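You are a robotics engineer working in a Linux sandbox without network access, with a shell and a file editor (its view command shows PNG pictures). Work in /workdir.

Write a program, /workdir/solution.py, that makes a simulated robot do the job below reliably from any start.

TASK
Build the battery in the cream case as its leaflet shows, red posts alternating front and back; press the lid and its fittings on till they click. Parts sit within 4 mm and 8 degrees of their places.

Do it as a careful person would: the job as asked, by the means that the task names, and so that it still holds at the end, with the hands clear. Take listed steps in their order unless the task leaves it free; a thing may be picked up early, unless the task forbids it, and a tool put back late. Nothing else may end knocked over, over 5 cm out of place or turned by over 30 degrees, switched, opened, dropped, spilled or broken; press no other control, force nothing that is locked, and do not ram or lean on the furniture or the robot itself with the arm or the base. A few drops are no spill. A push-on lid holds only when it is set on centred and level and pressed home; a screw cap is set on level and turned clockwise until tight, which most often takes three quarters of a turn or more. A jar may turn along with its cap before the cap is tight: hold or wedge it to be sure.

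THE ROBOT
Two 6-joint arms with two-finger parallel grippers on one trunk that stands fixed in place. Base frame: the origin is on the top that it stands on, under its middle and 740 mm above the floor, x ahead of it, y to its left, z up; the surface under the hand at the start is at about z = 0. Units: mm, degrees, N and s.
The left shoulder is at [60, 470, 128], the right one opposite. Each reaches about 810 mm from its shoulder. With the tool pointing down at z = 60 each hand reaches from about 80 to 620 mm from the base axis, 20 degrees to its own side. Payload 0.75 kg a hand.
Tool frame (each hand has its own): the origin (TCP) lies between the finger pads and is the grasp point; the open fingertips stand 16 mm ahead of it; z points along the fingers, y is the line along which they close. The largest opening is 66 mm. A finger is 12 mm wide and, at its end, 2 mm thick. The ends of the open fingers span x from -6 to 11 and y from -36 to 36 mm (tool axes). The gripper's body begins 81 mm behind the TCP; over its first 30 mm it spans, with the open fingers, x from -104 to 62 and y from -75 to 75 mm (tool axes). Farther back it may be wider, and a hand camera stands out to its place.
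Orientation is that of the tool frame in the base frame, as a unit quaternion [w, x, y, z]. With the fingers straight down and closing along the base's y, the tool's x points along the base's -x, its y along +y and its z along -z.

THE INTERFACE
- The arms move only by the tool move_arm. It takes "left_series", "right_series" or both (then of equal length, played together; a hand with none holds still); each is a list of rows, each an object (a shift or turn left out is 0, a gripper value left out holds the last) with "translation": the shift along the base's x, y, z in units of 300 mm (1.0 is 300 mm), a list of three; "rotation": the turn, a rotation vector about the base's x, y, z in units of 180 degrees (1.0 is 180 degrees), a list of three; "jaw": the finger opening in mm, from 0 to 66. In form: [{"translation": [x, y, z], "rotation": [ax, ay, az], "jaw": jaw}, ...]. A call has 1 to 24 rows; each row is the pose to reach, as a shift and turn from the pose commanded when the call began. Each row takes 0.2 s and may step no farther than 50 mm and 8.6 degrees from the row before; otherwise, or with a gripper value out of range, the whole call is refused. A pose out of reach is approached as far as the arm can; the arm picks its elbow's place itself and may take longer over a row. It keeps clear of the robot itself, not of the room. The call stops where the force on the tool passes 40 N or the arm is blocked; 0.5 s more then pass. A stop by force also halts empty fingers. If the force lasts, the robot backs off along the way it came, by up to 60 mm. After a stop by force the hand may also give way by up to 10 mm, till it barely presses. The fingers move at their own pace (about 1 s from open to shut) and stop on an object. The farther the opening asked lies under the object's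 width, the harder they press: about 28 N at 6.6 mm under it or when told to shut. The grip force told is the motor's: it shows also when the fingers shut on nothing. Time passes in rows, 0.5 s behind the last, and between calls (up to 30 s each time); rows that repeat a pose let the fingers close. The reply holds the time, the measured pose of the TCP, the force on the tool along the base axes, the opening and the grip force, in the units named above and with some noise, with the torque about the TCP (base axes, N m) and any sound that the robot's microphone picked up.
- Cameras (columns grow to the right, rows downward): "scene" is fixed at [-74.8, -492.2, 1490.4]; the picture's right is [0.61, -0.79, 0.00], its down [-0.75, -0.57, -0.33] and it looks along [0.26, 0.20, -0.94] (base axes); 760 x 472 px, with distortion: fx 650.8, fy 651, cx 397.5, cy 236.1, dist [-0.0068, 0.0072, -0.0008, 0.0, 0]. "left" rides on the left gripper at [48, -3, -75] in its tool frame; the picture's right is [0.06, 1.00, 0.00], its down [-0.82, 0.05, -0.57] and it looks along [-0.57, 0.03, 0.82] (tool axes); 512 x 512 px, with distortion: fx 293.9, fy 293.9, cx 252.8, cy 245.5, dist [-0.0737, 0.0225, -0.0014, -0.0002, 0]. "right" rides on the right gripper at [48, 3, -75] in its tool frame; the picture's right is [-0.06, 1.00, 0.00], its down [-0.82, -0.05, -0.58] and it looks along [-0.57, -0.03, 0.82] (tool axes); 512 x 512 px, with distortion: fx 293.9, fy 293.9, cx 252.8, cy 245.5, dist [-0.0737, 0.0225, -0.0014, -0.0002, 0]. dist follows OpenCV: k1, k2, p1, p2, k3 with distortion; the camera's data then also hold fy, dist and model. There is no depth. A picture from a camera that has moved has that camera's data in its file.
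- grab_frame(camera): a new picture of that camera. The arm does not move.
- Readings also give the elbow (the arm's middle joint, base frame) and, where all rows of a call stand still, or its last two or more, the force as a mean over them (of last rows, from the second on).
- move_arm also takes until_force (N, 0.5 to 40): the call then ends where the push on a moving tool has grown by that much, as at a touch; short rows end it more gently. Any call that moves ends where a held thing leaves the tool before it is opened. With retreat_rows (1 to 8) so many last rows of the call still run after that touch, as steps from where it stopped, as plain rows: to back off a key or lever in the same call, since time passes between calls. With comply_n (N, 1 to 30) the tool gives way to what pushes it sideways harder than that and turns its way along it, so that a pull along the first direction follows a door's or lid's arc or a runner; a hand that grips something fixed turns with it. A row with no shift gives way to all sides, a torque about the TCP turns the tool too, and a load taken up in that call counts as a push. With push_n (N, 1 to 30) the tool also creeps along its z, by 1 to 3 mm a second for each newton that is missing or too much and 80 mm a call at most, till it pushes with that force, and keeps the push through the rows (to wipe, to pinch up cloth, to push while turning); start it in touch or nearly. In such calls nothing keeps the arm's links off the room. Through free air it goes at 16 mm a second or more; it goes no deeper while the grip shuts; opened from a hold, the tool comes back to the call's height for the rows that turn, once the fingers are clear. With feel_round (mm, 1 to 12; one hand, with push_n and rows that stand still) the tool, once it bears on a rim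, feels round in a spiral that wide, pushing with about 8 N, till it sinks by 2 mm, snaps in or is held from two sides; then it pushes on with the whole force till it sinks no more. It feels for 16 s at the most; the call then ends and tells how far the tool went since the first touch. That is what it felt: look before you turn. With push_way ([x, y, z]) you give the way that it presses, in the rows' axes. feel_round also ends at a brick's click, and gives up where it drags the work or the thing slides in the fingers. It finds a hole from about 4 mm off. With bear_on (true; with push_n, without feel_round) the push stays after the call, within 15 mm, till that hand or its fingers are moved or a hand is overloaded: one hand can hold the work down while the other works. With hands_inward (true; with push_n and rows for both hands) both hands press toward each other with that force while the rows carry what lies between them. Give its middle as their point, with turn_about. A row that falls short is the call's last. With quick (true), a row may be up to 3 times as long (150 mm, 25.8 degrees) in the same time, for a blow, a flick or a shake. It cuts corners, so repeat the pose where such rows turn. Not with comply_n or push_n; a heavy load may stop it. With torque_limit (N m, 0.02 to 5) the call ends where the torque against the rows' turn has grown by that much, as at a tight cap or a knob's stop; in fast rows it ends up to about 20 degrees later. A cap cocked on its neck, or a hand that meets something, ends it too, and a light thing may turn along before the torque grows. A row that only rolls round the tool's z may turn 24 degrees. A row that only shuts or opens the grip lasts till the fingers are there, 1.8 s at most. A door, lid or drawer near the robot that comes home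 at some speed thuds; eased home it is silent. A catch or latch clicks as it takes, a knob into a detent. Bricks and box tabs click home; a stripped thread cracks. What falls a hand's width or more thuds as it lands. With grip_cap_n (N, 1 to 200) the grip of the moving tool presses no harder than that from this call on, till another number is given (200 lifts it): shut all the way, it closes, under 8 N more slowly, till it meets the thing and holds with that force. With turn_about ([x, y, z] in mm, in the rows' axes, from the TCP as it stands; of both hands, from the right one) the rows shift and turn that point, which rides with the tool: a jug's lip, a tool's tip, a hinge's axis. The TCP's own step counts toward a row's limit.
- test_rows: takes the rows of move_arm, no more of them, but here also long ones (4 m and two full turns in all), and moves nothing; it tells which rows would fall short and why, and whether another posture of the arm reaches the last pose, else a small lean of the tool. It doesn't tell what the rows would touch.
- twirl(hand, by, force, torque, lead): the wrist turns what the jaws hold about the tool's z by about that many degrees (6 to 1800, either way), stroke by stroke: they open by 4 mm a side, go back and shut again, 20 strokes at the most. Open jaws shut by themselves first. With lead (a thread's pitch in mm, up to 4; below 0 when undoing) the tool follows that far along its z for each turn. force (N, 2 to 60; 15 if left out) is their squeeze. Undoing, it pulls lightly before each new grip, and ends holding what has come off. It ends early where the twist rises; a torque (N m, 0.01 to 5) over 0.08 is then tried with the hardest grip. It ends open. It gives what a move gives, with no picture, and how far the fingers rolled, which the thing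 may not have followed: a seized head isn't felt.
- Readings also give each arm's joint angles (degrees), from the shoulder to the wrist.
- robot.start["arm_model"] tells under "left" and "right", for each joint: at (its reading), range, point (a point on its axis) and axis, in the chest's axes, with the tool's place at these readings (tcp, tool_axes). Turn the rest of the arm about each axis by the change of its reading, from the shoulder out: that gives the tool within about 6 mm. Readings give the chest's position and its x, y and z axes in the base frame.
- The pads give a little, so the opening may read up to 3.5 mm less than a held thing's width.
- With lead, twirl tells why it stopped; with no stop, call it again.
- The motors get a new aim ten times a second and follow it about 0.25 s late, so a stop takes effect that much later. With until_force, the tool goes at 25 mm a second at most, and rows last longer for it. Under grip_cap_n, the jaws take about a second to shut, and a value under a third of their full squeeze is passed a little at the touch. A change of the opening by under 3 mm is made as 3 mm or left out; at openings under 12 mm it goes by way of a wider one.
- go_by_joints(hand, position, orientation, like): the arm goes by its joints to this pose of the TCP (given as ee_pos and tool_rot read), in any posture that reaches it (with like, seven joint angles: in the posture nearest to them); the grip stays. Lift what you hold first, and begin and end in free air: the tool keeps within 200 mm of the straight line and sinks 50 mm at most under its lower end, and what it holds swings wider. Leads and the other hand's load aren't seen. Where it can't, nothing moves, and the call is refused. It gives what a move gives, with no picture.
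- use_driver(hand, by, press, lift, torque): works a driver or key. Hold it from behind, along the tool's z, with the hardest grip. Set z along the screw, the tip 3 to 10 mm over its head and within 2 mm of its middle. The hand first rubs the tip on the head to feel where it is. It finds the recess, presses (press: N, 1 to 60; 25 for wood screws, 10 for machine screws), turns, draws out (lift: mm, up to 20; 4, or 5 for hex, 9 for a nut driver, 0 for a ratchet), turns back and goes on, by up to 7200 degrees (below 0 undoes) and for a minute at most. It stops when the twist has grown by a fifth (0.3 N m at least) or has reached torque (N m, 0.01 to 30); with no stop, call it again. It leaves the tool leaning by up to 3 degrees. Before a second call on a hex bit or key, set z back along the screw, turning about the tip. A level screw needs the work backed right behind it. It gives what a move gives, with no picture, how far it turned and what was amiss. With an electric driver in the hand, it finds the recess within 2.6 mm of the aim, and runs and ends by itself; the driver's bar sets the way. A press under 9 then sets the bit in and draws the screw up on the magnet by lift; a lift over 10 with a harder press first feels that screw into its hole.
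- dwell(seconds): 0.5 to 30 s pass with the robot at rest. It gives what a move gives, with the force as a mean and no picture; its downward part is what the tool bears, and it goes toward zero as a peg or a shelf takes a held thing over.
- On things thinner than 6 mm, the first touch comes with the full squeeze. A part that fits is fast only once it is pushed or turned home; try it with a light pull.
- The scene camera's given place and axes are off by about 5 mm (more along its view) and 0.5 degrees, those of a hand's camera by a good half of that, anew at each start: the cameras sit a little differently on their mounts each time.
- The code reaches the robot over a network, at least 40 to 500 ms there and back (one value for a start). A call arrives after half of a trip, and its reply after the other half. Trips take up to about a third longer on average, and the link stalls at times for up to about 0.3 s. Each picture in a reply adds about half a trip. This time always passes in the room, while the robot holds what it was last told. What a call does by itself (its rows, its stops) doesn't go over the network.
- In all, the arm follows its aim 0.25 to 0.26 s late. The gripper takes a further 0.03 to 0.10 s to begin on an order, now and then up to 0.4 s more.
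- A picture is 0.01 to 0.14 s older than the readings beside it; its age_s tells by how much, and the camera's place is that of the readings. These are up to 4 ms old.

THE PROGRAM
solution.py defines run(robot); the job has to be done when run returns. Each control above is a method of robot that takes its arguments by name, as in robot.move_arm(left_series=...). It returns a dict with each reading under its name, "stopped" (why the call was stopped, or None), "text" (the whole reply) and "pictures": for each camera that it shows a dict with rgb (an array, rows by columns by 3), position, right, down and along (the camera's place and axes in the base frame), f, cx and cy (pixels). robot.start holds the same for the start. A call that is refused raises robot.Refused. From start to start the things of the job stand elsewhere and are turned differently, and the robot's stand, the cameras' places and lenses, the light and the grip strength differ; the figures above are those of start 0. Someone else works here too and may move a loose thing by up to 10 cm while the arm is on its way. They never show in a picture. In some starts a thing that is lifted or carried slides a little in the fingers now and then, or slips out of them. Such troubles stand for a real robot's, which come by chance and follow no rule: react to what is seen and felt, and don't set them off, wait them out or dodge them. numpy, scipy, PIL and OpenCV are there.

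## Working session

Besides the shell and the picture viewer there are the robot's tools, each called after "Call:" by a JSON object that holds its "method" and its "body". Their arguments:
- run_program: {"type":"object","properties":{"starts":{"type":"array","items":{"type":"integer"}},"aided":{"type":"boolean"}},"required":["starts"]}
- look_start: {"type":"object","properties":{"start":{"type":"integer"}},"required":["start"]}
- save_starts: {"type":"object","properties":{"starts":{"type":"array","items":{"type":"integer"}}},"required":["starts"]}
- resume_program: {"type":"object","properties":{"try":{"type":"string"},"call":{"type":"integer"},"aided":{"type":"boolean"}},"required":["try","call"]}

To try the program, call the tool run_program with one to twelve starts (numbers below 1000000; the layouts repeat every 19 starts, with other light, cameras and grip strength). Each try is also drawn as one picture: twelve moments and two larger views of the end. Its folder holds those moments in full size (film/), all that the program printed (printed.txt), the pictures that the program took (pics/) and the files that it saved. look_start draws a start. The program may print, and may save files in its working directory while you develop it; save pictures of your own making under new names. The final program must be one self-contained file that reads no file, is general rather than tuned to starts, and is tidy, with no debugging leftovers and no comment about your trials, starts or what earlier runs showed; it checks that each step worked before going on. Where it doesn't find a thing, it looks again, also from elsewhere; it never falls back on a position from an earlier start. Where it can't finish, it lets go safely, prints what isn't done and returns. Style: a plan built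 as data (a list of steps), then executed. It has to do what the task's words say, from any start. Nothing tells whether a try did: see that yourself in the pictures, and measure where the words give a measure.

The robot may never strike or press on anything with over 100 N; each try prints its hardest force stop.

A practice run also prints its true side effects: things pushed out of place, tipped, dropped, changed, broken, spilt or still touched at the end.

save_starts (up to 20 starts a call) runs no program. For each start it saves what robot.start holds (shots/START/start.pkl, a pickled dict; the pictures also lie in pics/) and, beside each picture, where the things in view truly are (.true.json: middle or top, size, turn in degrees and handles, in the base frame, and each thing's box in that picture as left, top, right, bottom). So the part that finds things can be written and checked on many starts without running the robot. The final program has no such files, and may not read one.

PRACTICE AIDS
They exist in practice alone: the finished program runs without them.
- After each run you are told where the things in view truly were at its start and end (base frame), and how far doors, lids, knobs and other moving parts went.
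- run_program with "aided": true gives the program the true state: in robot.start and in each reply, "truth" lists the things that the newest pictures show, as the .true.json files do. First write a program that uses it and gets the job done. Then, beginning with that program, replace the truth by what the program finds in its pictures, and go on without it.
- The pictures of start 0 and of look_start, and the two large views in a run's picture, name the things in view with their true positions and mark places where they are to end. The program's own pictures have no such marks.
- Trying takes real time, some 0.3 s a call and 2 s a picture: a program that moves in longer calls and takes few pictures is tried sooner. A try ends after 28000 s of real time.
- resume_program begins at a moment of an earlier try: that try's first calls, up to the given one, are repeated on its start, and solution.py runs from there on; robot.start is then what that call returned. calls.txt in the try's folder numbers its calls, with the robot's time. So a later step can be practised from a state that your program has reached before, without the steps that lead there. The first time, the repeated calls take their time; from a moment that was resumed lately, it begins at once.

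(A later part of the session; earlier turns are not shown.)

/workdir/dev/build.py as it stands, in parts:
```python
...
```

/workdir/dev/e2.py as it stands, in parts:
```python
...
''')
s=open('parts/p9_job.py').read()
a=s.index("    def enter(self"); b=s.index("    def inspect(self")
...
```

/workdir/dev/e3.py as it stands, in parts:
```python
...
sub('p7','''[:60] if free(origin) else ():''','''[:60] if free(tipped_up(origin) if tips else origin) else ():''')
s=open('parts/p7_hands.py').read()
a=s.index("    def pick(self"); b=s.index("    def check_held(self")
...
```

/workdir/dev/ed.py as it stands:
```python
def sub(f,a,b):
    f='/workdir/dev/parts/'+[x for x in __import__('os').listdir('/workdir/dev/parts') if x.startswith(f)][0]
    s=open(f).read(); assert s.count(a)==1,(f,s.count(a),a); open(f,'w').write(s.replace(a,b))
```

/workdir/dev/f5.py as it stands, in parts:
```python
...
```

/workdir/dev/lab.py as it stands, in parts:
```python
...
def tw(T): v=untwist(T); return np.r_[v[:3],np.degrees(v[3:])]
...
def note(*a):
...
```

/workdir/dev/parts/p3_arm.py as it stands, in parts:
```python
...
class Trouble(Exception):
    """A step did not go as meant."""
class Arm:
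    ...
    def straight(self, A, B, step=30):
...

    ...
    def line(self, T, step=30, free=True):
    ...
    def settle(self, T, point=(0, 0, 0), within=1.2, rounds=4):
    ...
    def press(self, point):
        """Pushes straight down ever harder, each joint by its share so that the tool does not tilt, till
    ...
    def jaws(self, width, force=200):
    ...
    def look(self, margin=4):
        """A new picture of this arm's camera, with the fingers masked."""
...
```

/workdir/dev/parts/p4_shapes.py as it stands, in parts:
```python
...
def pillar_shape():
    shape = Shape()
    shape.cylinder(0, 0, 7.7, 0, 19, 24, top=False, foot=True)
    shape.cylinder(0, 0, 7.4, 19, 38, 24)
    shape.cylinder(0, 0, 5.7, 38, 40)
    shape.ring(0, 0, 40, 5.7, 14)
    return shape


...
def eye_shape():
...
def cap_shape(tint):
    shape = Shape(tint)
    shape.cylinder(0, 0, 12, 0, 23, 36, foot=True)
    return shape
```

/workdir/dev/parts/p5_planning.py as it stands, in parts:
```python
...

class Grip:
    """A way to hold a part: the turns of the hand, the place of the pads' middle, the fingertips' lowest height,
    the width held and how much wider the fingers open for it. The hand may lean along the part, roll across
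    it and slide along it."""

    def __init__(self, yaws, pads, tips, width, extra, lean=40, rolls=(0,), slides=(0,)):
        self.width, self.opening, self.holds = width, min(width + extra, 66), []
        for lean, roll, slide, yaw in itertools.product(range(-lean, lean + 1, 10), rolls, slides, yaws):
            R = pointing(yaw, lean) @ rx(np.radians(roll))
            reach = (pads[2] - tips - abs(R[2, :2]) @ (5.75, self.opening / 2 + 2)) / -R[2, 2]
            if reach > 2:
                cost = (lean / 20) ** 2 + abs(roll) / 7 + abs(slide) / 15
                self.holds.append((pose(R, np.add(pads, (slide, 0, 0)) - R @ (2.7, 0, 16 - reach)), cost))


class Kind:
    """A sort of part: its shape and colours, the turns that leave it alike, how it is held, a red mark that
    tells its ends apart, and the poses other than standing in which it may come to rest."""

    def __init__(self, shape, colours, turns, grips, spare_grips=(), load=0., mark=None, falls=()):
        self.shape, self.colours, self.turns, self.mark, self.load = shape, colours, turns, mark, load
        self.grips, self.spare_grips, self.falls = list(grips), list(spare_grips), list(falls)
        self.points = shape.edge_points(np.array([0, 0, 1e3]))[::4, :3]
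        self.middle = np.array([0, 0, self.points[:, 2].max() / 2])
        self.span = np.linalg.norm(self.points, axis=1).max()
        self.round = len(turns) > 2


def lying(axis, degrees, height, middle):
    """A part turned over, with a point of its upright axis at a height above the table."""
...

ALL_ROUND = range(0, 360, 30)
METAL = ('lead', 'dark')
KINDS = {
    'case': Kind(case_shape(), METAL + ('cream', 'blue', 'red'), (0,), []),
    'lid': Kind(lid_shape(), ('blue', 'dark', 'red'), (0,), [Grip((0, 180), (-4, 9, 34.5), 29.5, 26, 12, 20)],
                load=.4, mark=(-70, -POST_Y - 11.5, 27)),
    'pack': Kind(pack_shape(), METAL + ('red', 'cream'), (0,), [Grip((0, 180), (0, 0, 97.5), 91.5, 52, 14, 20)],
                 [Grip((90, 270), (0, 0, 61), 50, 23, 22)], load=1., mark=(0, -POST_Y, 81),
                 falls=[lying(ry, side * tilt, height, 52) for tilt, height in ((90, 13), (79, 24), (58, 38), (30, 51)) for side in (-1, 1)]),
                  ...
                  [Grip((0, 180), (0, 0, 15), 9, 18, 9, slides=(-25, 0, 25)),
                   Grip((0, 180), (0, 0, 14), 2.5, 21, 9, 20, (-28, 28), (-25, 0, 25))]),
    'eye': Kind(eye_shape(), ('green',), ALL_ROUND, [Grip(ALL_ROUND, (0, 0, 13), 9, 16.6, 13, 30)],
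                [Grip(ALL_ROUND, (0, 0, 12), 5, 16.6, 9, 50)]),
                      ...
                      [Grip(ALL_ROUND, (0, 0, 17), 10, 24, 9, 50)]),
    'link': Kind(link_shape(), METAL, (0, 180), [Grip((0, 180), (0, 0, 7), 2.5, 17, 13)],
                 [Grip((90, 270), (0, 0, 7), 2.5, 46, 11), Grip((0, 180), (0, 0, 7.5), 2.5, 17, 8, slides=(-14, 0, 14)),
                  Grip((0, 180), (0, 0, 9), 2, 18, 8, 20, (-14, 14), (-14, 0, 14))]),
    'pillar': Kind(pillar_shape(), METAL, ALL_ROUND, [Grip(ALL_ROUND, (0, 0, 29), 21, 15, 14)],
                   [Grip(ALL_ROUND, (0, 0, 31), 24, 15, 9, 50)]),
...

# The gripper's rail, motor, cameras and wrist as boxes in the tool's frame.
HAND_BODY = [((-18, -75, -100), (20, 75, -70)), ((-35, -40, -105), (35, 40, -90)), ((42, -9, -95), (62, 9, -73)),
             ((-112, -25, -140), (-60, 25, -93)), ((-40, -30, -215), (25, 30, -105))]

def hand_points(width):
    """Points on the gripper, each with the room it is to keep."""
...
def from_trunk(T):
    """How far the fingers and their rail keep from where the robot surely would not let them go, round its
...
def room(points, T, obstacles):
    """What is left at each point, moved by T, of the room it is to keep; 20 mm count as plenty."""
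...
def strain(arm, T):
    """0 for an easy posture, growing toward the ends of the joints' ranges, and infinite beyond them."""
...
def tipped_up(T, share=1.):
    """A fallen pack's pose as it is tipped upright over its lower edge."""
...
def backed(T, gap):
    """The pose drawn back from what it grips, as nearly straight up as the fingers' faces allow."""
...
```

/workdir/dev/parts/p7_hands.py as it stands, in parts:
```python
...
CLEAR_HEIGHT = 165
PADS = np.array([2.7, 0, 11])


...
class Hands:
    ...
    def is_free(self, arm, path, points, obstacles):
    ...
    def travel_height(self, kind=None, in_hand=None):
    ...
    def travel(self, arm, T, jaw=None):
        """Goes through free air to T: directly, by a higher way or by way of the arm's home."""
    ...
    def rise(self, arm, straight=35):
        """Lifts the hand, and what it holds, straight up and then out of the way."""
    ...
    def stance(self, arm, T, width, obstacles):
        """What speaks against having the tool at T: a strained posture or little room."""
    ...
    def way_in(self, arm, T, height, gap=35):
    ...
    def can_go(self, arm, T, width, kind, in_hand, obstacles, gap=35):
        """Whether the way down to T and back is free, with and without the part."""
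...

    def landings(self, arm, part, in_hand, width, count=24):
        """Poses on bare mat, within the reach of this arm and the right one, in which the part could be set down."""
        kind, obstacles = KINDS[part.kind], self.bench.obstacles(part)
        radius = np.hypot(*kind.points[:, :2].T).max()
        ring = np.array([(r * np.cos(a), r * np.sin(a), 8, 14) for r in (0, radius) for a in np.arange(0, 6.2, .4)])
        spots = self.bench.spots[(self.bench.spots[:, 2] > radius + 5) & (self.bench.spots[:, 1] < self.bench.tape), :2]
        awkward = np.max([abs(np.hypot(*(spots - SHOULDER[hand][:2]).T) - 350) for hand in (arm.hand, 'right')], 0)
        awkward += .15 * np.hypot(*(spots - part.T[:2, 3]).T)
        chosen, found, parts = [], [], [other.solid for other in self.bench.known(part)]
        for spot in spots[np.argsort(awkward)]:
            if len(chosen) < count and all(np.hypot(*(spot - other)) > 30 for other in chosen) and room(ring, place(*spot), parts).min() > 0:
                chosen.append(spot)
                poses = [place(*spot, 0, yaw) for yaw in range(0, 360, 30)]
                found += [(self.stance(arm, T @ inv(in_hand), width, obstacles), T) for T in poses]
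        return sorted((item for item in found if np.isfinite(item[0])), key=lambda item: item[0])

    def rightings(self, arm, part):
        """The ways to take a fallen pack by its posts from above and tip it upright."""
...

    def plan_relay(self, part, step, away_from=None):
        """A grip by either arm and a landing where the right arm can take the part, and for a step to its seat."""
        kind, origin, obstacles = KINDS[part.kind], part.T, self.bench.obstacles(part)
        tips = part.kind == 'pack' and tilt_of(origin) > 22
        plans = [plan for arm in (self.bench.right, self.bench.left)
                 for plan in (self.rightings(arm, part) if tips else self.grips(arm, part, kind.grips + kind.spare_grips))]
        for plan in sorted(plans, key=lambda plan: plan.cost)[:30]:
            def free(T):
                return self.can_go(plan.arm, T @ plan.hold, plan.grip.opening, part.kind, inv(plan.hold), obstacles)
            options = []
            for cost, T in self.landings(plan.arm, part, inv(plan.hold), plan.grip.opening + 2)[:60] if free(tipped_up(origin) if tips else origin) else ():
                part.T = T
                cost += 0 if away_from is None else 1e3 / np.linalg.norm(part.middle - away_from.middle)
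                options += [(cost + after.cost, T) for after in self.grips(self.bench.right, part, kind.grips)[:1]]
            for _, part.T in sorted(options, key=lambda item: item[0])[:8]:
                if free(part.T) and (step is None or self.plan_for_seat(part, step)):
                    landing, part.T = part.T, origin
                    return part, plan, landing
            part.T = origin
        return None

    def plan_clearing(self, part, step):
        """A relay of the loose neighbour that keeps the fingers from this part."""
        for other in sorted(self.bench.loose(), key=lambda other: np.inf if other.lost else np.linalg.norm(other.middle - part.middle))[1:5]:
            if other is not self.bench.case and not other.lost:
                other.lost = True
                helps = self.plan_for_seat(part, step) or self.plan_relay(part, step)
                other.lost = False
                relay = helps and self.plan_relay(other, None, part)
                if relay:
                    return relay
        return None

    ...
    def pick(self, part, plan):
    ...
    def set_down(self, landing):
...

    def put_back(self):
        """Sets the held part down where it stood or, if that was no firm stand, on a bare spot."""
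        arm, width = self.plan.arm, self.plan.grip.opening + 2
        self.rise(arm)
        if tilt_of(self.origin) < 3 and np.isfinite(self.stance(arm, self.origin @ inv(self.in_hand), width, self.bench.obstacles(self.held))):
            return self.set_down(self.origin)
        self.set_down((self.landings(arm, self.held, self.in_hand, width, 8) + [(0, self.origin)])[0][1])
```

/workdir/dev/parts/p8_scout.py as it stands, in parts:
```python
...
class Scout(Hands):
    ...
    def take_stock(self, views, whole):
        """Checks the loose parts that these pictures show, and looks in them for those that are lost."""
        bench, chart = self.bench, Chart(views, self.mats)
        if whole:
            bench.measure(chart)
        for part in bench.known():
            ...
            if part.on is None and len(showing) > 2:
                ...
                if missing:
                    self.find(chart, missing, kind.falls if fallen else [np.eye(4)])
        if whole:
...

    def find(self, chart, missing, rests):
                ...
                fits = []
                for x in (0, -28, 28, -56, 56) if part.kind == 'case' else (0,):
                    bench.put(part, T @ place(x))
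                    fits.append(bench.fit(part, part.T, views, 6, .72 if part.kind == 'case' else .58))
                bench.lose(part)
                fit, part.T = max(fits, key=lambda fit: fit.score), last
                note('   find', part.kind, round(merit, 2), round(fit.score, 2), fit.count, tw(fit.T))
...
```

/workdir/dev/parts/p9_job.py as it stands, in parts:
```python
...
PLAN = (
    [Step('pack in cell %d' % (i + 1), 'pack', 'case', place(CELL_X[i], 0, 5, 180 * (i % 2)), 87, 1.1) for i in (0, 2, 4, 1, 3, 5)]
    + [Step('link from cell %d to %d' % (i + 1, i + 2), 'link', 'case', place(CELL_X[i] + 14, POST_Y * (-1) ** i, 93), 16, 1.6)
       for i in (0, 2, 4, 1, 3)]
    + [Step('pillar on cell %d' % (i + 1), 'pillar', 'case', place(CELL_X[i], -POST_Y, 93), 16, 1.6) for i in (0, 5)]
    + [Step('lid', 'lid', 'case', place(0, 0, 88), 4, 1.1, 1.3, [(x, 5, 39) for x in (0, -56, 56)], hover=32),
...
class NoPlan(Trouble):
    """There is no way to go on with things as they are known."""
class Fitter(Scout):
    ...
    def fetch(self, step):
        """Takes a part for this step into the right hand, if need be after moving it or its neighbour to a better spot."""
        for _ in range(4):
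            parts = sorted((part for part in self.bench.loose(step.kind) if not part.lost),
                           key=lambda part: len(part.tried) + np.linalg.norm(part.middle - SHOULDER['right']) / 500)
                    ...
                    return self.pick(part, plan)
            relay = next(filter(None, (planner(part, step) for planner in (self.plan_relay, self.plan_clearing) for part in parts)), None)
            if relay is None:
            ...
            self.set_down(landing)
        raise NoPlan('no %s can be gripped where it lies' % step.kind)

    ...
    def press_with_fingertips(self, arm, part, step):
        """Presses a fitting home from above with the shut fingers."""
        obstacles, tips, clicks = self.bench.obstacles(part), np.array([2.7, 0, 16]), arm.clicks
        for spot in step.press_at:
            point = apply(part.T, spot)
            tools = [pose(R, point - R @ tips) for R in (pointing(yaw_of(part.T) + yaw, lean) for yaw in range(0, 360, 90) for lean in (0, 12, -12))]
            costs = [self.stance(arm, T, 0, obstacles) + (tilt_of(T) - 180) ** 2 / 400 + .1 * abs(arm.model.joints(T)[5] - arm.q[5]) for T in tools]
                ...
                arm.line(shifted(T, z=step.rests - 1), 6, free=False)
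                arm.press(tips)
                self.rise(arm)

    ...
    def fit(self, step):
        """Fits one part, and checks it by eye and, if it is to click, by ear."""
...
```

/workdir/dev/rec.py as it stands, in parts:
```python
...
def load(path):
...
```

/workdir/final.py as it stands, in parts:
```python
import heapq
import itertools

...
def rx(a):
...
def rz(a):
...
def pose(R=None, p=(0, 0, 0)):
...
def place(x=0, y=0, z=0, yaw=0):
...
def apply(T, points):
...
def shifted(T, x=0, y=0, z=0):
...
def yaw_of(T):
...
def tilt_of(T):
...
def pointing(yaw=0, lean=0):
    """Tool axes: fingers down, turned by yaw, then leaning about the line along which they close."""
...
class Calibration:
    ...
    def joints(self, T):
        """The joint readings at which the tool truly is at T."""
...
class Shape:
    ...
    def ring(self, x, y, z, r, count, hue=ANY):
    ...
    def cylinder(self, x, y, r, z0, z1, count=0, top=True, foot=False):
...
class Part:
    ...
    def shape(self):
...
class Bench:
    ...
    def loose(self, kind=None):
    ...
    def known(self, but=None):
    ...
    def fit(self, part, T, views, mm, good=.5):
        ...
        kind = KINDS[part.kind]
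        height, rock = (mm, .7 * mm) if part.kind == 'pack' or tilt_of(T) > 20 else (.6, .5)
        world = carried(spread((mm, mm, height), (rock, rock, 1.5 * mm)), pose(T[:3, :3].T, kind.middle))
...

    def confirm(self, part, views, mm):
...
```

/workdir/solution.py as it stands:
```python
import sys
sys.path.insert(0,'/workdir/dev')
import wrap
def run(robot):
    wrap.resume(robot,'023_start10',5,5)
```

```bash
cd /workdir/dev; head -22 ../runs/024_start10/notes.txt | cut -c1-150; OFF=431 python3 f5.py 024_start10 438 452 | cut -c1-150; python3 - <<'E'
from rec import load
L=load('/workdir/runs/024_start10/log.pkl'); print([(i+431,r['right_gripper_force']) for i,(n,k,r) in enumerate(L[:24]) if 'time' in r])
E
grep -n "def save" -A3 zoom.py
```

```text
 431  562 STEP 5 pack in cell 6 cpu 1
 431  562   relay pack [142.25 -86.64   9.96  32.47 -85.34  29.54] right 52 180 [ 344. -264.    0.    0.    0.    0.]
 434  571 confirm pack 0.49 165 [ 2.4  -0.33  0.69 -0.73  0.67  2.62]
 436  573 confirm pack 0.55 333 [-0.34  0.24 -0.24  0.06 -0.84 -0.07]
 443  579 confirm pack 0.56 337 [-0.    0.53 -0.16  0.26 -0.1  -0.18]
 449  588   held 0.41 -> 0.63 [-0.35  0.2   1.85  0.54  0.26  0.43]
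 457  596 confirm pack 0.65 176 [-0.83 -0.49  0.35 -0.46 -0.1  -0.34]
 457  596   direct [ 343.18 -264.49    0.48   -0.48   -0.02   -0.68] 0.5 170
 461  603 confirm pack 0.63 159 [ 0.03 -0.33 -0.25 -0.1  -0.24  0.6 ]
 463  604 confirm pack 0.65 326 [ 0.05 -0.04 -0.39 -0.   -0.04 -0.  ]
 470  610 confirm pack 0.62 175 [ 0.06  0.35  0.44  0.11  0.01 -0.09]
 473  614   held 0.41 -> 0.62 [-0.24 -0.76  0.3   0.18 -0.18  0.09]
 476  623   base 0.92 165 [ 0.16  0.1  -0.16  0.   -0.    0.02]
 478  624   base 0.92 154 [ 0.02 -0.12 -0.06  0.   -0.   -0.02]
 478  624   see 0.65 [-0.12 -0.18  7.5   0.13 -0.11  0.18]
 480  627   base 0.92 154 [ 0.02  0.08 -0.05  0.   -0.   -0.02]
 480  627   see 0.64 [-0.68  0.1   4.42 -0.46 -0.67 -0.3 ]
 482  630   held 0.64 -> 0.71 [-0.09  0.27 -0.19  0.07  0.17 -0.03]
 482  630   base 0.91 140 [-0.04  0.14 -0.09  0.   -0.   -0.02]
 482  630   see 0.71 [ 1.43 -0.44  4.98 -0.39 -1.25 -0.35]
 484  634   base 0.92 154 [-0.26 -0.04 -0.04  0.   -0.01  0.02]
 484  634   see 0.59 [ 0.39  0.27  4.7  -0.62 -0.79  0.1 ]
438 move 2 [  2.2  -1.5 -18.8] [62.1, -143.2, 26.0] [ 89.1   7.5 122.3   1.   50.8  45.5] [-0.1, 2.5, 4.0] 65.9    ([273.0, -110.0], -90.0)
439 move 1 [-0.4 -0.1 -1.7] [62.2, -144.4, 22.5] [ 89.1   8.  122.5   1.   50.6  45.7] [-0.2, -1.1, 2.3] 65.9    ([273.0, -110.0], -90.0)
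440 move 1 [0.  2.1 6.8] [62.1, -144.4, 22.5] [ 89.2   8.  122.5   1.   50.6  45.8] [0.5, 5.2, -3.3] 65.9    ([273.0, -110.0], -90.0)
441 move 1 [0.  0.4 1.5] [62.0, -145.0, 22.8] [ 89.2   8.  122.5   1.   50.8  45.8] [-0.3, 2.9, -5.4] 65.9    ([273.0, -110.0], -90.0)
442 move 1 [0.1 2.2 1.3] [61.9, -143.7, 24.2] [ 89.2   7.6 122.5   1.   50.5  45.9] [0.2, 3.3, -3.5] 65.9    ([273.0, -110.0], -90.0)
444 move 2 [0. 0. 0.] [61.8, -142.2, 25.4] [ 89.3   7.5 122.5   0.9  50.1  46. ] [0.6, 7.0, 0.3] 51.8    ([273.0, -110.0], -90.0)
445 move 16 [86.7 68.5 81.9] [148.7, -71.6, 111.1] [76.  11.8 97.5  3.2 69.2 31.2] [-1.7, -8.5, 2.6] 51.8    ([273.0, -110.0], -90.0)
447 move 2 [0. 0. 0.] [148.7, -71.6, 111.1] [76.  11.8 97.4  3.2 69.3 31.2] [-1.8, -6.0, 3.2] 51.5    ([273.0, -110.0], -90.0)
448 move 7 [ -0.3  -1.4 145.9] [147.8, -73.2, 250.4] [76.   8.2 75.4  3.2 94.6 31.4] [-0.7, -9.2, -9.0] 51.5    ([273.0, -110.0], -90.0)
450 move 9 [ 196.  -187.3    2.6] [348.3, -258.2, 250.6] [34.1 -1.4 87.5  4.  92.1 27.8] [9.8, 6.5, -1.1] 51.5    ([273.0, -110.0], -90.0)
[(431, 0.0), (432, 0.1), (435, 0.0), (437, 0.1), (438, 0.0), (439, 0.0), (440, 0.1), (441, 0.1), (442, 0.0), (444, 9.2), (445, 9.6), (447, 32.1), (448, 32.3), (450, 32.4), (452, 32.6), (454, 32.1)]
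18:def save(im,f='/tmp/a.png'): cv2.imwrite(f,im[...,::-1])
```

```bash
cd /workdir/dev; cat > e4.py <<'E'
from ed import sub
sub('p4','''    shape.ring(0, 0, 40, 5.7, 14)
''','''    shape.ring(0, 0, 40, 5.7, 14)
    shape.ring(0, 0, 0, 5, 18, -BRIGHT)
''')
sub('p4','''    shape.cylinder(0, 0, 12, 0, 23, 36, foot=True)
''','''    shape.cylinder(0, 0, 12, 0, 23, 36, foot=True)
    shape.ring(0, 0, 0, 8.6, 28)
''')
sub('p5','''    it and slide along it."""

    def __init__(self, yaws, pads, tips, width, extra, lean=40, rolls=(0,), slides=(0,)):''','''    it and slide along it. All this is given for the part as it rests."""

    def __init__(self, yaws, pads, tips, width, extra, lean=40, rolls=(0,), slides=(0,), rest=UPRIGHT):''')
sub('p5','''self.holds.append((pose(R, np.add''','''self.holds.append((inv(rest) @ pose(R, np.add''')
sub('p5','''class Grip:''','''UPRIGHT = np.eye(4)


class Grip:''')
sub('p5','''    tells its ends apart, and the poses other than standing in which it may come to rest."""

    def __init__(self, shape, colours, turns, grips, spare_grips=(), load=0., mark=None, falls=()):''','''    tells its ends apart, the poses other than standing in which it may come to rest, the moves that leave it
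    looking much alike, and the places where it may be pushed."""

    def __init__(self, shape, colours, turns, grips, spare_grips=(), load=0., mark=None, falls=(), twins=(), flanks=()):''')
sub('p5','''list(spare_grips), list(falls)
''','''list(spare_grips), list(falls)
        self.twins, self.flanks = list(twins), flanks
''')
s=open('parts/p5_planning.py').read()
a=s.index("    'eye': Kind("); b=s.index("    'link': Kind(")
s=s[:a]+s[b:]
a=s.index("    'pillar': Kind("); b=s.index("}\n\n# The gripper's rail")
s=s[:a]+'''    'pillar': round_kind(pillar_shape(), METAL, 15, 40, 29, 21),
    'eye': round_kind(eye_shape(), ('green',), 16.6, 20, 13, 9),
    'red cap': round_kind(cap_shape(RED), ('red',), 24, 23, 16, 9),
    'black cap': round_kind(cap_shape(-BRIGHT), METAL, 24, 23, 16, 9),
'''+s[b:]
open('parts/p5_planning.py','w').write(s)
sub('p5','''ALL_ROUND = range(0, 360, 30)
''','''def round_kind(shape, colours, width, height, pads, tips):
    turns, side = range(0, 360, 30), lying(ry, 90, width / 2, height / 2)
    spare = [Grip(turns, (0, 0, pads), pads - 7, width, 9, 50), Grip((0, 180), (pads - height / 2, 0, width / 2), 1.8, width, 13, 50, rest=side)]
    return Kind(shape, colours, turns, [Grip(turns, (0, 0, pads), tips, width, 13)], spare, falls=[side], twins=[lying(ry, 180, height, 0)])


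''')
sub('p5','''('cream', 'blue', 'red'), (0,), []),''','''('cream', 'blue', 'red'), (0,), [], twins=[place(x) for x in (-28, 28, -56, 56)]),''')
sub('p5','''[Grip((90, 270), (0, 0, 61), 50, 23, 22)], load''','''[Grip((90, 270), (0, 0, 61), 50, 23, 22), Grip((0, 180), (0, 0, 98), 91, 52, 14)], load''')
sub('p5','''(-28, 28), (-25, 0, 25))]),''','''(-28, 28), (-25, 0, 25))], flanks=[(-39, 0), (39, 0)]),''')
sub('p5','''(-14, 14), (-14, 0, 14))]),''','''(-14, 14), (-14, 0, 14))], flanks=[(-23, 0), (23, 0), (0, -8.5), (0, 8.5)]),''')
sub('p6_',''' if part.kind == 'pack' or tilt_of(T) > 20 else (.6, .5)''',''' if part.kind == 'pack' else (.3, 2) if tilt_of(T) > 20 else (.6, .5)''')
sub('p8','''kind.falls if fallen else [np.eye(4)])''','''kind.falls if fallen else [UPRIGHT])''')
sub('p8','''                for x in (0, -28, 28, -56, 56) if part.kind == 'case' else (0,):
                    bench.put(part, T @ place(x))
''','''                for twin in [UPRIGHT] + [twin for twin in kind.twins if tilt_of(T @ twin) < 120]:
                    bench.put(part, T @ twin)
''')
sub('p8','''max(fits, key=lambda fit: fit.score), last''','''max(fits, key=lambda fit: fit.evidence), last''')
sub('p7','''    def landings(self, arm, part, in_hand, width, count=24):''','''    def landings(self, arm, part, in_hand, width, count=24, rest=UPRIGHT):''')
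sub('p7','''[place(*spot, 0, yaw) for yaw''','''[place(*spot, 0, yaw) @ rest for yaw''')
sub('p7','''        radius = np.hypot(*kind.points[:, :2].T).max()''','''        radius = np.hypot(*apply(rest, kind.points)[:, :2].T).max()''')
s=open('parts/p7_hands.py').read()
a=s.index("    def plan_relay(self"); b=s.index("    def plan_clearing(self")
s=s[:a]+'''    def plan_relay(self, part, step, away_from=None, rest=UPRIGHT):
        """A grip by either arm and a landing where the right arm can take the part, and for a step to its seat."""
        kind, origin, obstacles = KINDS[part.kind], part.T, self.bench.obstacles(part)
        tips = part.kind == 'pack' and tilt_of(origin) > 22
        plans = [plan for arm in (self.bench.right, self.bench.left)
                 for plan in (self.rightings(arm, part) if tips else self.grips(arm, part, kind.grips + kind.spare_grips))
                 if tilt_of(rest @ plan.hold) > 125]
        grips, go_on = (kind.grips, self.plan_for_seat) if rest is UPRIGHT else (kind.spare_grips[:1], self.plan_relay)
        for plan in sorted(plans, key=lambda plan: plan.cost)[:30]:
            def free(T):
                return self.can_go(plan.arm, T @ plan.hold, plan.grip.opening, part.kind, inv(plan.hold), obstacles)
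            options = []
            if free(tipped_up(origin) if tips else origin):
                for cost, part.T in self.landings(plan.arm, part, inv(plan.hold), plan.grip.opening + 2, rest=rest)[:60]:
                    cost += 0 if away_from is None else 1e3 / np.linalg.norm(part.middle - away_from.middle)
                    options += [(cost + after.cost, part.T) for after in self.grips(self.bench.right, part, grips)[:1]]
            for _, part.T in sorted(options, key=lambda item: item[0])[:8]:
                if free(part.T) and (step is None or go_on(part, step)):
                    landing, part.T = part.T, origin
                    return functools.partial(self.relay, part, plan, landing)
            part.T = origin
        return None

    def plan_turning(self, part, step):
        """A relay of a fallen round part, still on its side, to where it can be stood up."""
        kind = KINDS[part.kind]
        return self.plan_relay(part, step, rest=kind.falls[0]) if kind.round and tilt_of(part.T) > 45 else None

    def plan_push(self, part, step):
        """A stroke of the shut fingers that slides a flat part out of a corner."""
        arm, kind, origin, options = self.bench.right, KINDS[step.kind], part.T, []
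        others, body = self.bench.obstacles(part), np.c_[kind.points + (0, 0, 5), np.full(len(kind.points), 3)]
        for (x, y), far in itertools.product(kind.flanks, (35, 60, 90)):
            way = -rz(np.radians(yaw_of(origin))) @ np.sign((x, y, 0))
            part.T = shifted(origin, *way * far)
            after, part.T = self.grips(arm, part, kind.grips + kind.spare_grips), origin
            if after and all(room(body, shifted(origin, *way * mm), others).min() > 0 for mm in range(15, far + 15, 10)):
                for yaw, lean, roll in itertools.product(range(0, 360, 30), range(-30, 31, 15), range(-30, 31, 15)):
                    R = pointing(yaw_of(origin) + yaw, lean) @ rx(np.radians(roll))
                    A = pose(R, apply(origin, (x, y, 3 + abs(R[2, :2]) @ (5.75, 2))) - 15 * way - R @ TIPS)
                    B = shifted(A, *way * (far + 8))
                    cost = after[0].cost + far / 30 + (abs(lean) + abs(roll) + yaw % 90) / 30 + self.stance(arm, A, 0, others + [part.solid])
                    if np.isfinite(cost) and np.isfinite(self.stance(arm, B, 0, others)):
                        options.append((cost, A, B))
        for _, A, B in sorted(options, key=lambda item: item[0])[:20]:
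            if self.is_free(arm, arm.straight(A, B, 10), hand_points(0), others) and all(self.can_go(arm, T, 0, None, None, others) for T in (A, B)):
                return functools.partial(self.push, part, A, B)
        return None

'''+s[b:]
a=s.index("    def put_back(self")
s=s[:a]+'''    def relay(self, part, plan, landing):
        note('  relay', part.kind, tw(part.T), plan.arm.hand, plan.grip.width, round(tilt_of(plan.hold)), tw(landing))
        self.pick(part, plan)
        self.set_down(landing)

    def push(self, part, A, B):
        arm = self.bench.right
        note('  push', part.kind, tw(part.T), A[:3, 3], B[:3, 3], tilt_of(A))
        self.travel(arm, self.way_in(arm, A, self.travel_height())[0], 40)
        before = part.T
        self.bench.confirm(part, [arm.look()], 3)
        A, B = (shifted(T, *(part.T - before)[:2, 3]) for T in (A, B))
        arm.jaws(0)
        for T in (backed(A, 35), shifted(A, z=1)):
            if not arm.line(T, 15):
                raise Trouble('something is in the way of the fingers')
            arm.settle(T, TIPS, 2)
        arm.line(B, 6, free=False)
        self.rise(arm)
        arm.jaws(40)
        part.T = shifted(part.T, *.85 * (B - A)[:2, 3])
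        self.bench.confirm(part, [arm.look()], 9)

    def put_back(self):
        """Sets the held part down where it stood or, if that was no firm stand, on a bare spot."""
        arm, width = self.plan.arm, self.plan.grip.opening + 2
        self.rise(arm)
        if tilt_of(self.origin) < 3 and np.isfinite(self.stance(arm, self.origin @ inv(self.in_hand), width, self.bench.obstacles(self.held))):
            return self.set_down(self.origin)
        self.set_down((self.landings(arm, self.held, self.in_hand, width, 8) + [(0, self.origin)])[0][1])
'''
open('parts/p7_hands.py','w').write(s)
sub('p7','''PADS = np.array([2.7, 0, 11])
''','''PADS, TIPS = np.array([2.7, 0, 11]), np.array([2.7, 0, 16])
''')
sub('p1','''import heapq
''','''import functools
import heapq
''')
s=open('parts/p9_job.py').read()
a=s.index("            relay = next("); b=s.index("        raise NoPlan('no %s can be gripped")
s=s[:a]+'''            planners = self.plan_relay, self.plan_turning, self.plan_push, self.plan_clearing
            remedy = next(filter(None, (planner(part, step) for planner in planners for part in parts)), None)
            if remedy is None:
                break
            remedy()
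'''+s[b:]
s=s.replace("        for _ in range(4):\n            parts","        for _ in range(6):\n            parts")
s=s.replace("obstacles, tips, clicks = self.bench.obstacles(part), np.array([2.7, 0, 16]), arm.clicks","obstacles, clicks = self.bench.obstacles(part), arm.clicks").replace("R @ tips","R @ TIPS").replace(", tips)",", TIPS)").replace("press(tips)","press(TIPS)")
open('parts/p9_job.py','w').write(s)
E
python3 e4.py; cat > k2.py <<'E'
from lab import *
import lab
def ck(run,i):
    n,F=pickle.load(open('/workdir/runs/%s/ck%02d.pkl'%(run,i),'rb')); lab.Arm.allows=lambda s,p:True; return n,F
if __name__=='__main__':
    i=int(sys.argv[2]); n,F=ck(sys.argv[1],i)
    for p in F.bench.loose(PLAN[i].kind):
        print(n,p.lost,tw(p.T))
        for pl in (F.plan_for_seat,F.plan_relay,F.plan_push):
            t=time.time(); r=pl(p,PLAN[i]); print('  ',pl.__name__,r and [np.r_[a[:3,3],tilt_of(a),from_trunk(a)] if isinstance(a,np.ndarray) else (a.arm.hand,round(a.cost,1)) for a in getattr(r,'args',[0,r])[1:]],round(time.time()-t,1))
E
python3 k2.py 019_start6 10; python3 k2.py 019_start7 16; python3 -c "
from lab import *
print({k:[len(g.holds) for g in v.grips+v.spare_grips] for k,v in KINDS.items()})"
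```

```text
592 False [ 204.6  -528.54    0.53    0.11    0.18  168.99]
   plan_for_seat None 0.0
   plan_relay None 0.5
   plan_push None 8.9
835 False [ 187.89 -121.84   -1.12    0.08   -0.31  100.47]
   plan_for_seat None 0.1
   plan_relay None 0.9
   plan_push [array([ 192.12, -176.  ,   19.8 ,  150.  ,   98.36]), array([174.31, -79.63,  19.8 , 150.  ,  34.21])] 13.1
{'case': [], 'lid': [10], 'pack': [10, 18, 18], 'strip': [14, 54, 60], 'link': [10, 10, 42, 36], 'pillar': [108, 132, 22], 'eye': [60, 132, 22], 'red cap': [108, 132, 22], 'black cap': [108, 132, 22]}
```

```bash
cd /workdir/dev; cat > k3.py <<'E'
from k2 import *
n,F=ck('019_start6',10); B=F.bench; part=B.loose('link')[0]; arm=B.right; kind=KINDS['link']; origin=part.T; others=B.obstacles(part)
print(tw(B.fixtures[1][1]),arm.wall,[(p.kind,p.T[:2,3].round()) for p in B.known(part) if np.linalg.norm(p.T[:3,3]-origin[:3,3])<150])
body=np.c_[kind.points + (0, 0, 5), np.full(len(kind.points), 3)]
for (x,y),far in itertools.product(kind.flanks,(35,60)):
    way = -rz(np.radians(yaw_of(origin))) @ np.sign((x, y, 0)); part.T = shifted(origin, *way * far)
    after, part.T = F.grips(arm, part, kind.grips + kind.spare_grips), origin
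    print((x,y),far,len(after),[room(body, shifted(origin, *way * mm), others).min().round() for mm in range(15, far + 15, 10)])
    if not after: continue
    R_=[]
    for yaw, lean, roll in itertools.product(range(0, 360, 30), range(-30, 31, 15), range(-30, 31, 15)):
        R = pointing(yaw_of(origin) + yaw, lean) @ rx(np.radians(roll))
        A = pose(R, apply(origin, (x, y, 3 + abs(R[2, :2]) @ (5.75, 2))) - 15 * way - R @ TIPS); Bp=shifted(A, *way * (far + 8))
        v=[]
        for T in (A,Bp):
            q=arm.model.joints(T); v+=[room(hand_points(0),T,others+[part.solid]*(T is A)).min(),from_trunk(T),np.degrees(np.minimum(q-LOWEST,HIGHEST-q)).min()]
        R_.append((min(v),yaw,lean,roll,*v,*np.degrees(q)))
    print(np.array(sorted(R_)[-3:]).round())
E
python3 k3.py
```

```text
[ 260. -580.    0.    0.    0.    0.] -580.0 [('pillar', array([ 183., -469.]))]
(-23, 0) 35 0 [np.float64(2.0), np.float64(2.0), np.float64(-6.0), np.float64(-11.0)]
(-23, 0) 60 0 [np.float64(2.0), np.float64(2.0), np.float64(-6.0), np.float64(-11.0), np.float64(-11.0), np.float64(-11.0)]
(23, 0) 35 1 [np.float64(2.0), np.float64(2.0), np.float64(2.0), np.float64(2.0)]
[[ -4. 180. -30.  30.   0.   9.  23.  -4.  51.  31.   6.   8. 139. -24.  71.  25.]
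 [ -1. 210. -30.  15.  -0.  -1.  18.   3.  36.  26.   7.  -0. 144. -26.  64.   1.]
 [ -1. 180. -15.  30.  -1.  11.  16.   3.  53.  23.  10.  -2. 147. -29.  62.  36.]]
(23, 0) 60 1 [np.float64(2.0), np.float64(2.0), np.float64(2.0), np.float64(2.0), np.float64(2.0), np.float64(2.0)]
[[ -2. 180. -30.  30.   0.   9.  23.  -2.  76.  36.   5.  11. 134. -25.  73.  23.]
 [ -1. 210. -30.  15.  -0.  -1.  18.   3.  59.  30.   5.   3. 140. -27.  65.  -1.]
 [ -1. 180. -15.  30.  -1.  11.  16.   3.  78.  28.   8.   2. 142. -30.  63.  34.]]
(0, -8.5) 35 0 [np.float64(2.0), np.float64(2.0), np.float64(1.0), np.float64(-8.0)]
(0, -8.5) 60 0 [np.float64(2.0), np.float64(2.0), np.float64(1.0), np.float64(-8.0), np.float64(-18.0), np.float64(-19.0)]
(0, 8.5) 35 9 [np.float64(2.0), np.float64(2.0), np.float64(2.0), np.float64(-1.0)]
[[ -3. 210. -15.  30.  -2.  -3.  11.  -3.  19.  15.  26.  -9. 155. -36.  58.  29.]
 [ -1. 300. -15. -30.  -1.   9.  24.   3.   9.  26.  11.   0. 144. -22.  66. -80.]
 [ -0. 270. -30. -15.  -0.   1.  22.   3.   3.  25.  14.  -1. 145. -24.  65. -45.]]
(0, 8.5) 60 31 [np.float64(2.0), np.float64(2.0), np.float64(2.0), np.float64(-1.0), np.float64(-1.0), np.float64(-1.0)]
[[ -3. 210. -15.  30.  -2.  -3.  11.   3.  35.  18.  32.  -6. 152. -33.  60.  32.]
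 [ -1. 300. -15. -30.  -1.   9.  24.   3.  16.  28.  16.   2. 142. -18.  67. -77.]
 [ -0. 270. -30. -15.  -0.   1.  22.   3.  12.  27.  19.   1. 143. -21.  66. -42.]]
```

```bash
cd /workdir/dev; cat > k3.py <<'E'
from k2 import *
n,F=ck('019_start6',10); B=F.bench; part=B.loose('link')[0]; arm=B.right; kind=KINDS['link']; origin=part.T; others=B.obstacles(part); H=hand_points(0)
for (x,y),far in (((0,8.5),50),):
    way = -rz(np.radians(yaw_of(origin))) @ np.sign((x, y, 0))
    R_=[]
    for yaw, lean, roll in itertools.product(range(0, 360, 15), range(-40, 41, 10), range(-30, 31, 10)):
        R = pointing(yaw_of(origin) + yaw, lean) @ rx(np.radians(roll))
        A = pose(R, apply(origin, (x, y, 3 + abs(R[2, :2]) @ (5.75, 2))) - 15 * way - R @ TIPS); Bp=shifted(A, *way * (far + 8))
        r=room(H,A,others); r2=room(H,A,[part.solid]).min()
        if r.min()>-1 and np.isfinite(strain(arm,A)+strain(arm,Bp)): R_.append((min(from_trunk(A),from_trunk(Bp)),yaw,lean,roll,r.min(),*H[r.argmin(),:3],r2,room(H,Bp,others).min()))
    print(np.array(sorted(R_)[-14:]).round())
E
python3 k3.py
```

```text
[[   7.  210.  -30.   30.    3.   -3.    2.   16.   -4.    3.]
 [   8.  315.  -10.  -30.    3.   -3.   -2.   16.   -2.    3.]
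 [   8.  240.  -40.    0.    3.   -3.   -0.   16.   -2.    3.]
 [   9.  165.   10.   30.    1.  -18.  -75.  -70.   -1.    2.]
 [   9.  180.   10.   30.   -0.  -18.  -75.  -70.   -1.   -2.]
 [  10.  270.  -30.  -20.    3.   -3.   -2.   16.   -1.    3.]
 [  10.  285.  -30.  -30.    3.   -3.   -2.   16.   -4.    3.]
 [  12.   30.   40.  -30.    3.    8.   -2.   16.   -5.    3.]
 [  15.  225.  -40.   10.    0.   20.  -75.  -70.   -2.    3.]
 [  22.  195.  -10.   30.   -0.   20.  -75.  -70.   -1.    3.]
 [  29.  195.  -20.   30.    1.   20.  -75.  -70.   -2.    3.]
 [  33.   15.   30.  -30.    0. -112.  -25.  -93.   -4.    3.]
 [  36.  195.  -30.   30.    2.   20.  -75.  -70.   -4.    3.]
 [  40.   15.   40.  -30.    3.    8.   -2.   16.   -5.    3.]]
```

```bash
cd /workdir/dev; cat > e5.py <<'E'
from ed import sub
s=open('parts/p7_hands.py').read()
a=s.index("    def plan_push(self"); b=s.index("    def plan_clearing(self")
s=s[:a]+'''    def plan_push(self, part, step):
        """A stroke of the shut fingers that slides a flat part out of a corner."""
        arm, kind, origin, options = self.bench.right, KINDS[step.kind], part.T, []
        others, hand, body = self.bench.obstacles(part), hand_points(0), np.c_[kind.points + (0, 0, 5), np.full(len(kind.points), 1.5)]
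        for (x, y), far in itertools.product(kind.flanks, (35, 60)):
            way = -rz(np.radians(yaw_of(origin))) @ np.sign((x, y, 0))
            part.T = shifted(origin, *way * far)
            after, part.T = self.grips(arm, part, kind.grips + kind.spare_grips), origin
            if after and all(room(body, shifted(origin, *way * mm), others).min() > 0 for mm in range(15, far + 10, 10)):
                for yaw, lean, roll in itertools.product(range(0, 360, 15), range(-30, 31, 15), range(-30, 31, 15)):
                    R = pointing(yaw_of(origin) + yaw, lean) @ rx(np.radians(roll))
                    A = pose(R, apply(origin, (x, y, 3 + abs(R[2, :2]) @ (5.75, 2))) - 9 * way - R @ TIPS)
                    while room(hand, A, [part.solid]).min() < 3:
                        A = shifted(A, *-3 * way)
                    B = shifted(A, *way * (far + 5))
                    cost = after[0].cost + far / 30 + (abs(lean) + abs(roll)) / 30 + self.stance(arm, A, 0, others)
                    if np.isfinite(cost):
                        options.append((cost + self.stance(arm, B, 0, others), A, B))
        for cost, A, B in sorted(options, key=lambda item: item[0])[:20]:
            if np.isfinite(cost) and self.is_free(arm, arm.straight(A, B, 10), hand, others):
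                if all(self.can_go(arm, T, 0, None, None, others) for T in (A, B)):
                    return functools.partial(self.push, part, A, B)
        return None

'''+s[b:]
open('parts/p7_hands.py','w').write(s)
E
python3 e5.py; python3 k2.py 019_start6 10; python3 build.py dev
```

```text
592 False [ 204.6  -528.54    0.53    0.11    0.18  168.99]
   plan_for_seat None 0.1
   plan_relay None 0.7
   plan_push [array([ 173.43, -516.22,   18.69,  146.77,   11.78]), array([ 212.7 , -523.86,   18.69,  146.77,   51.56])] 11.2
```

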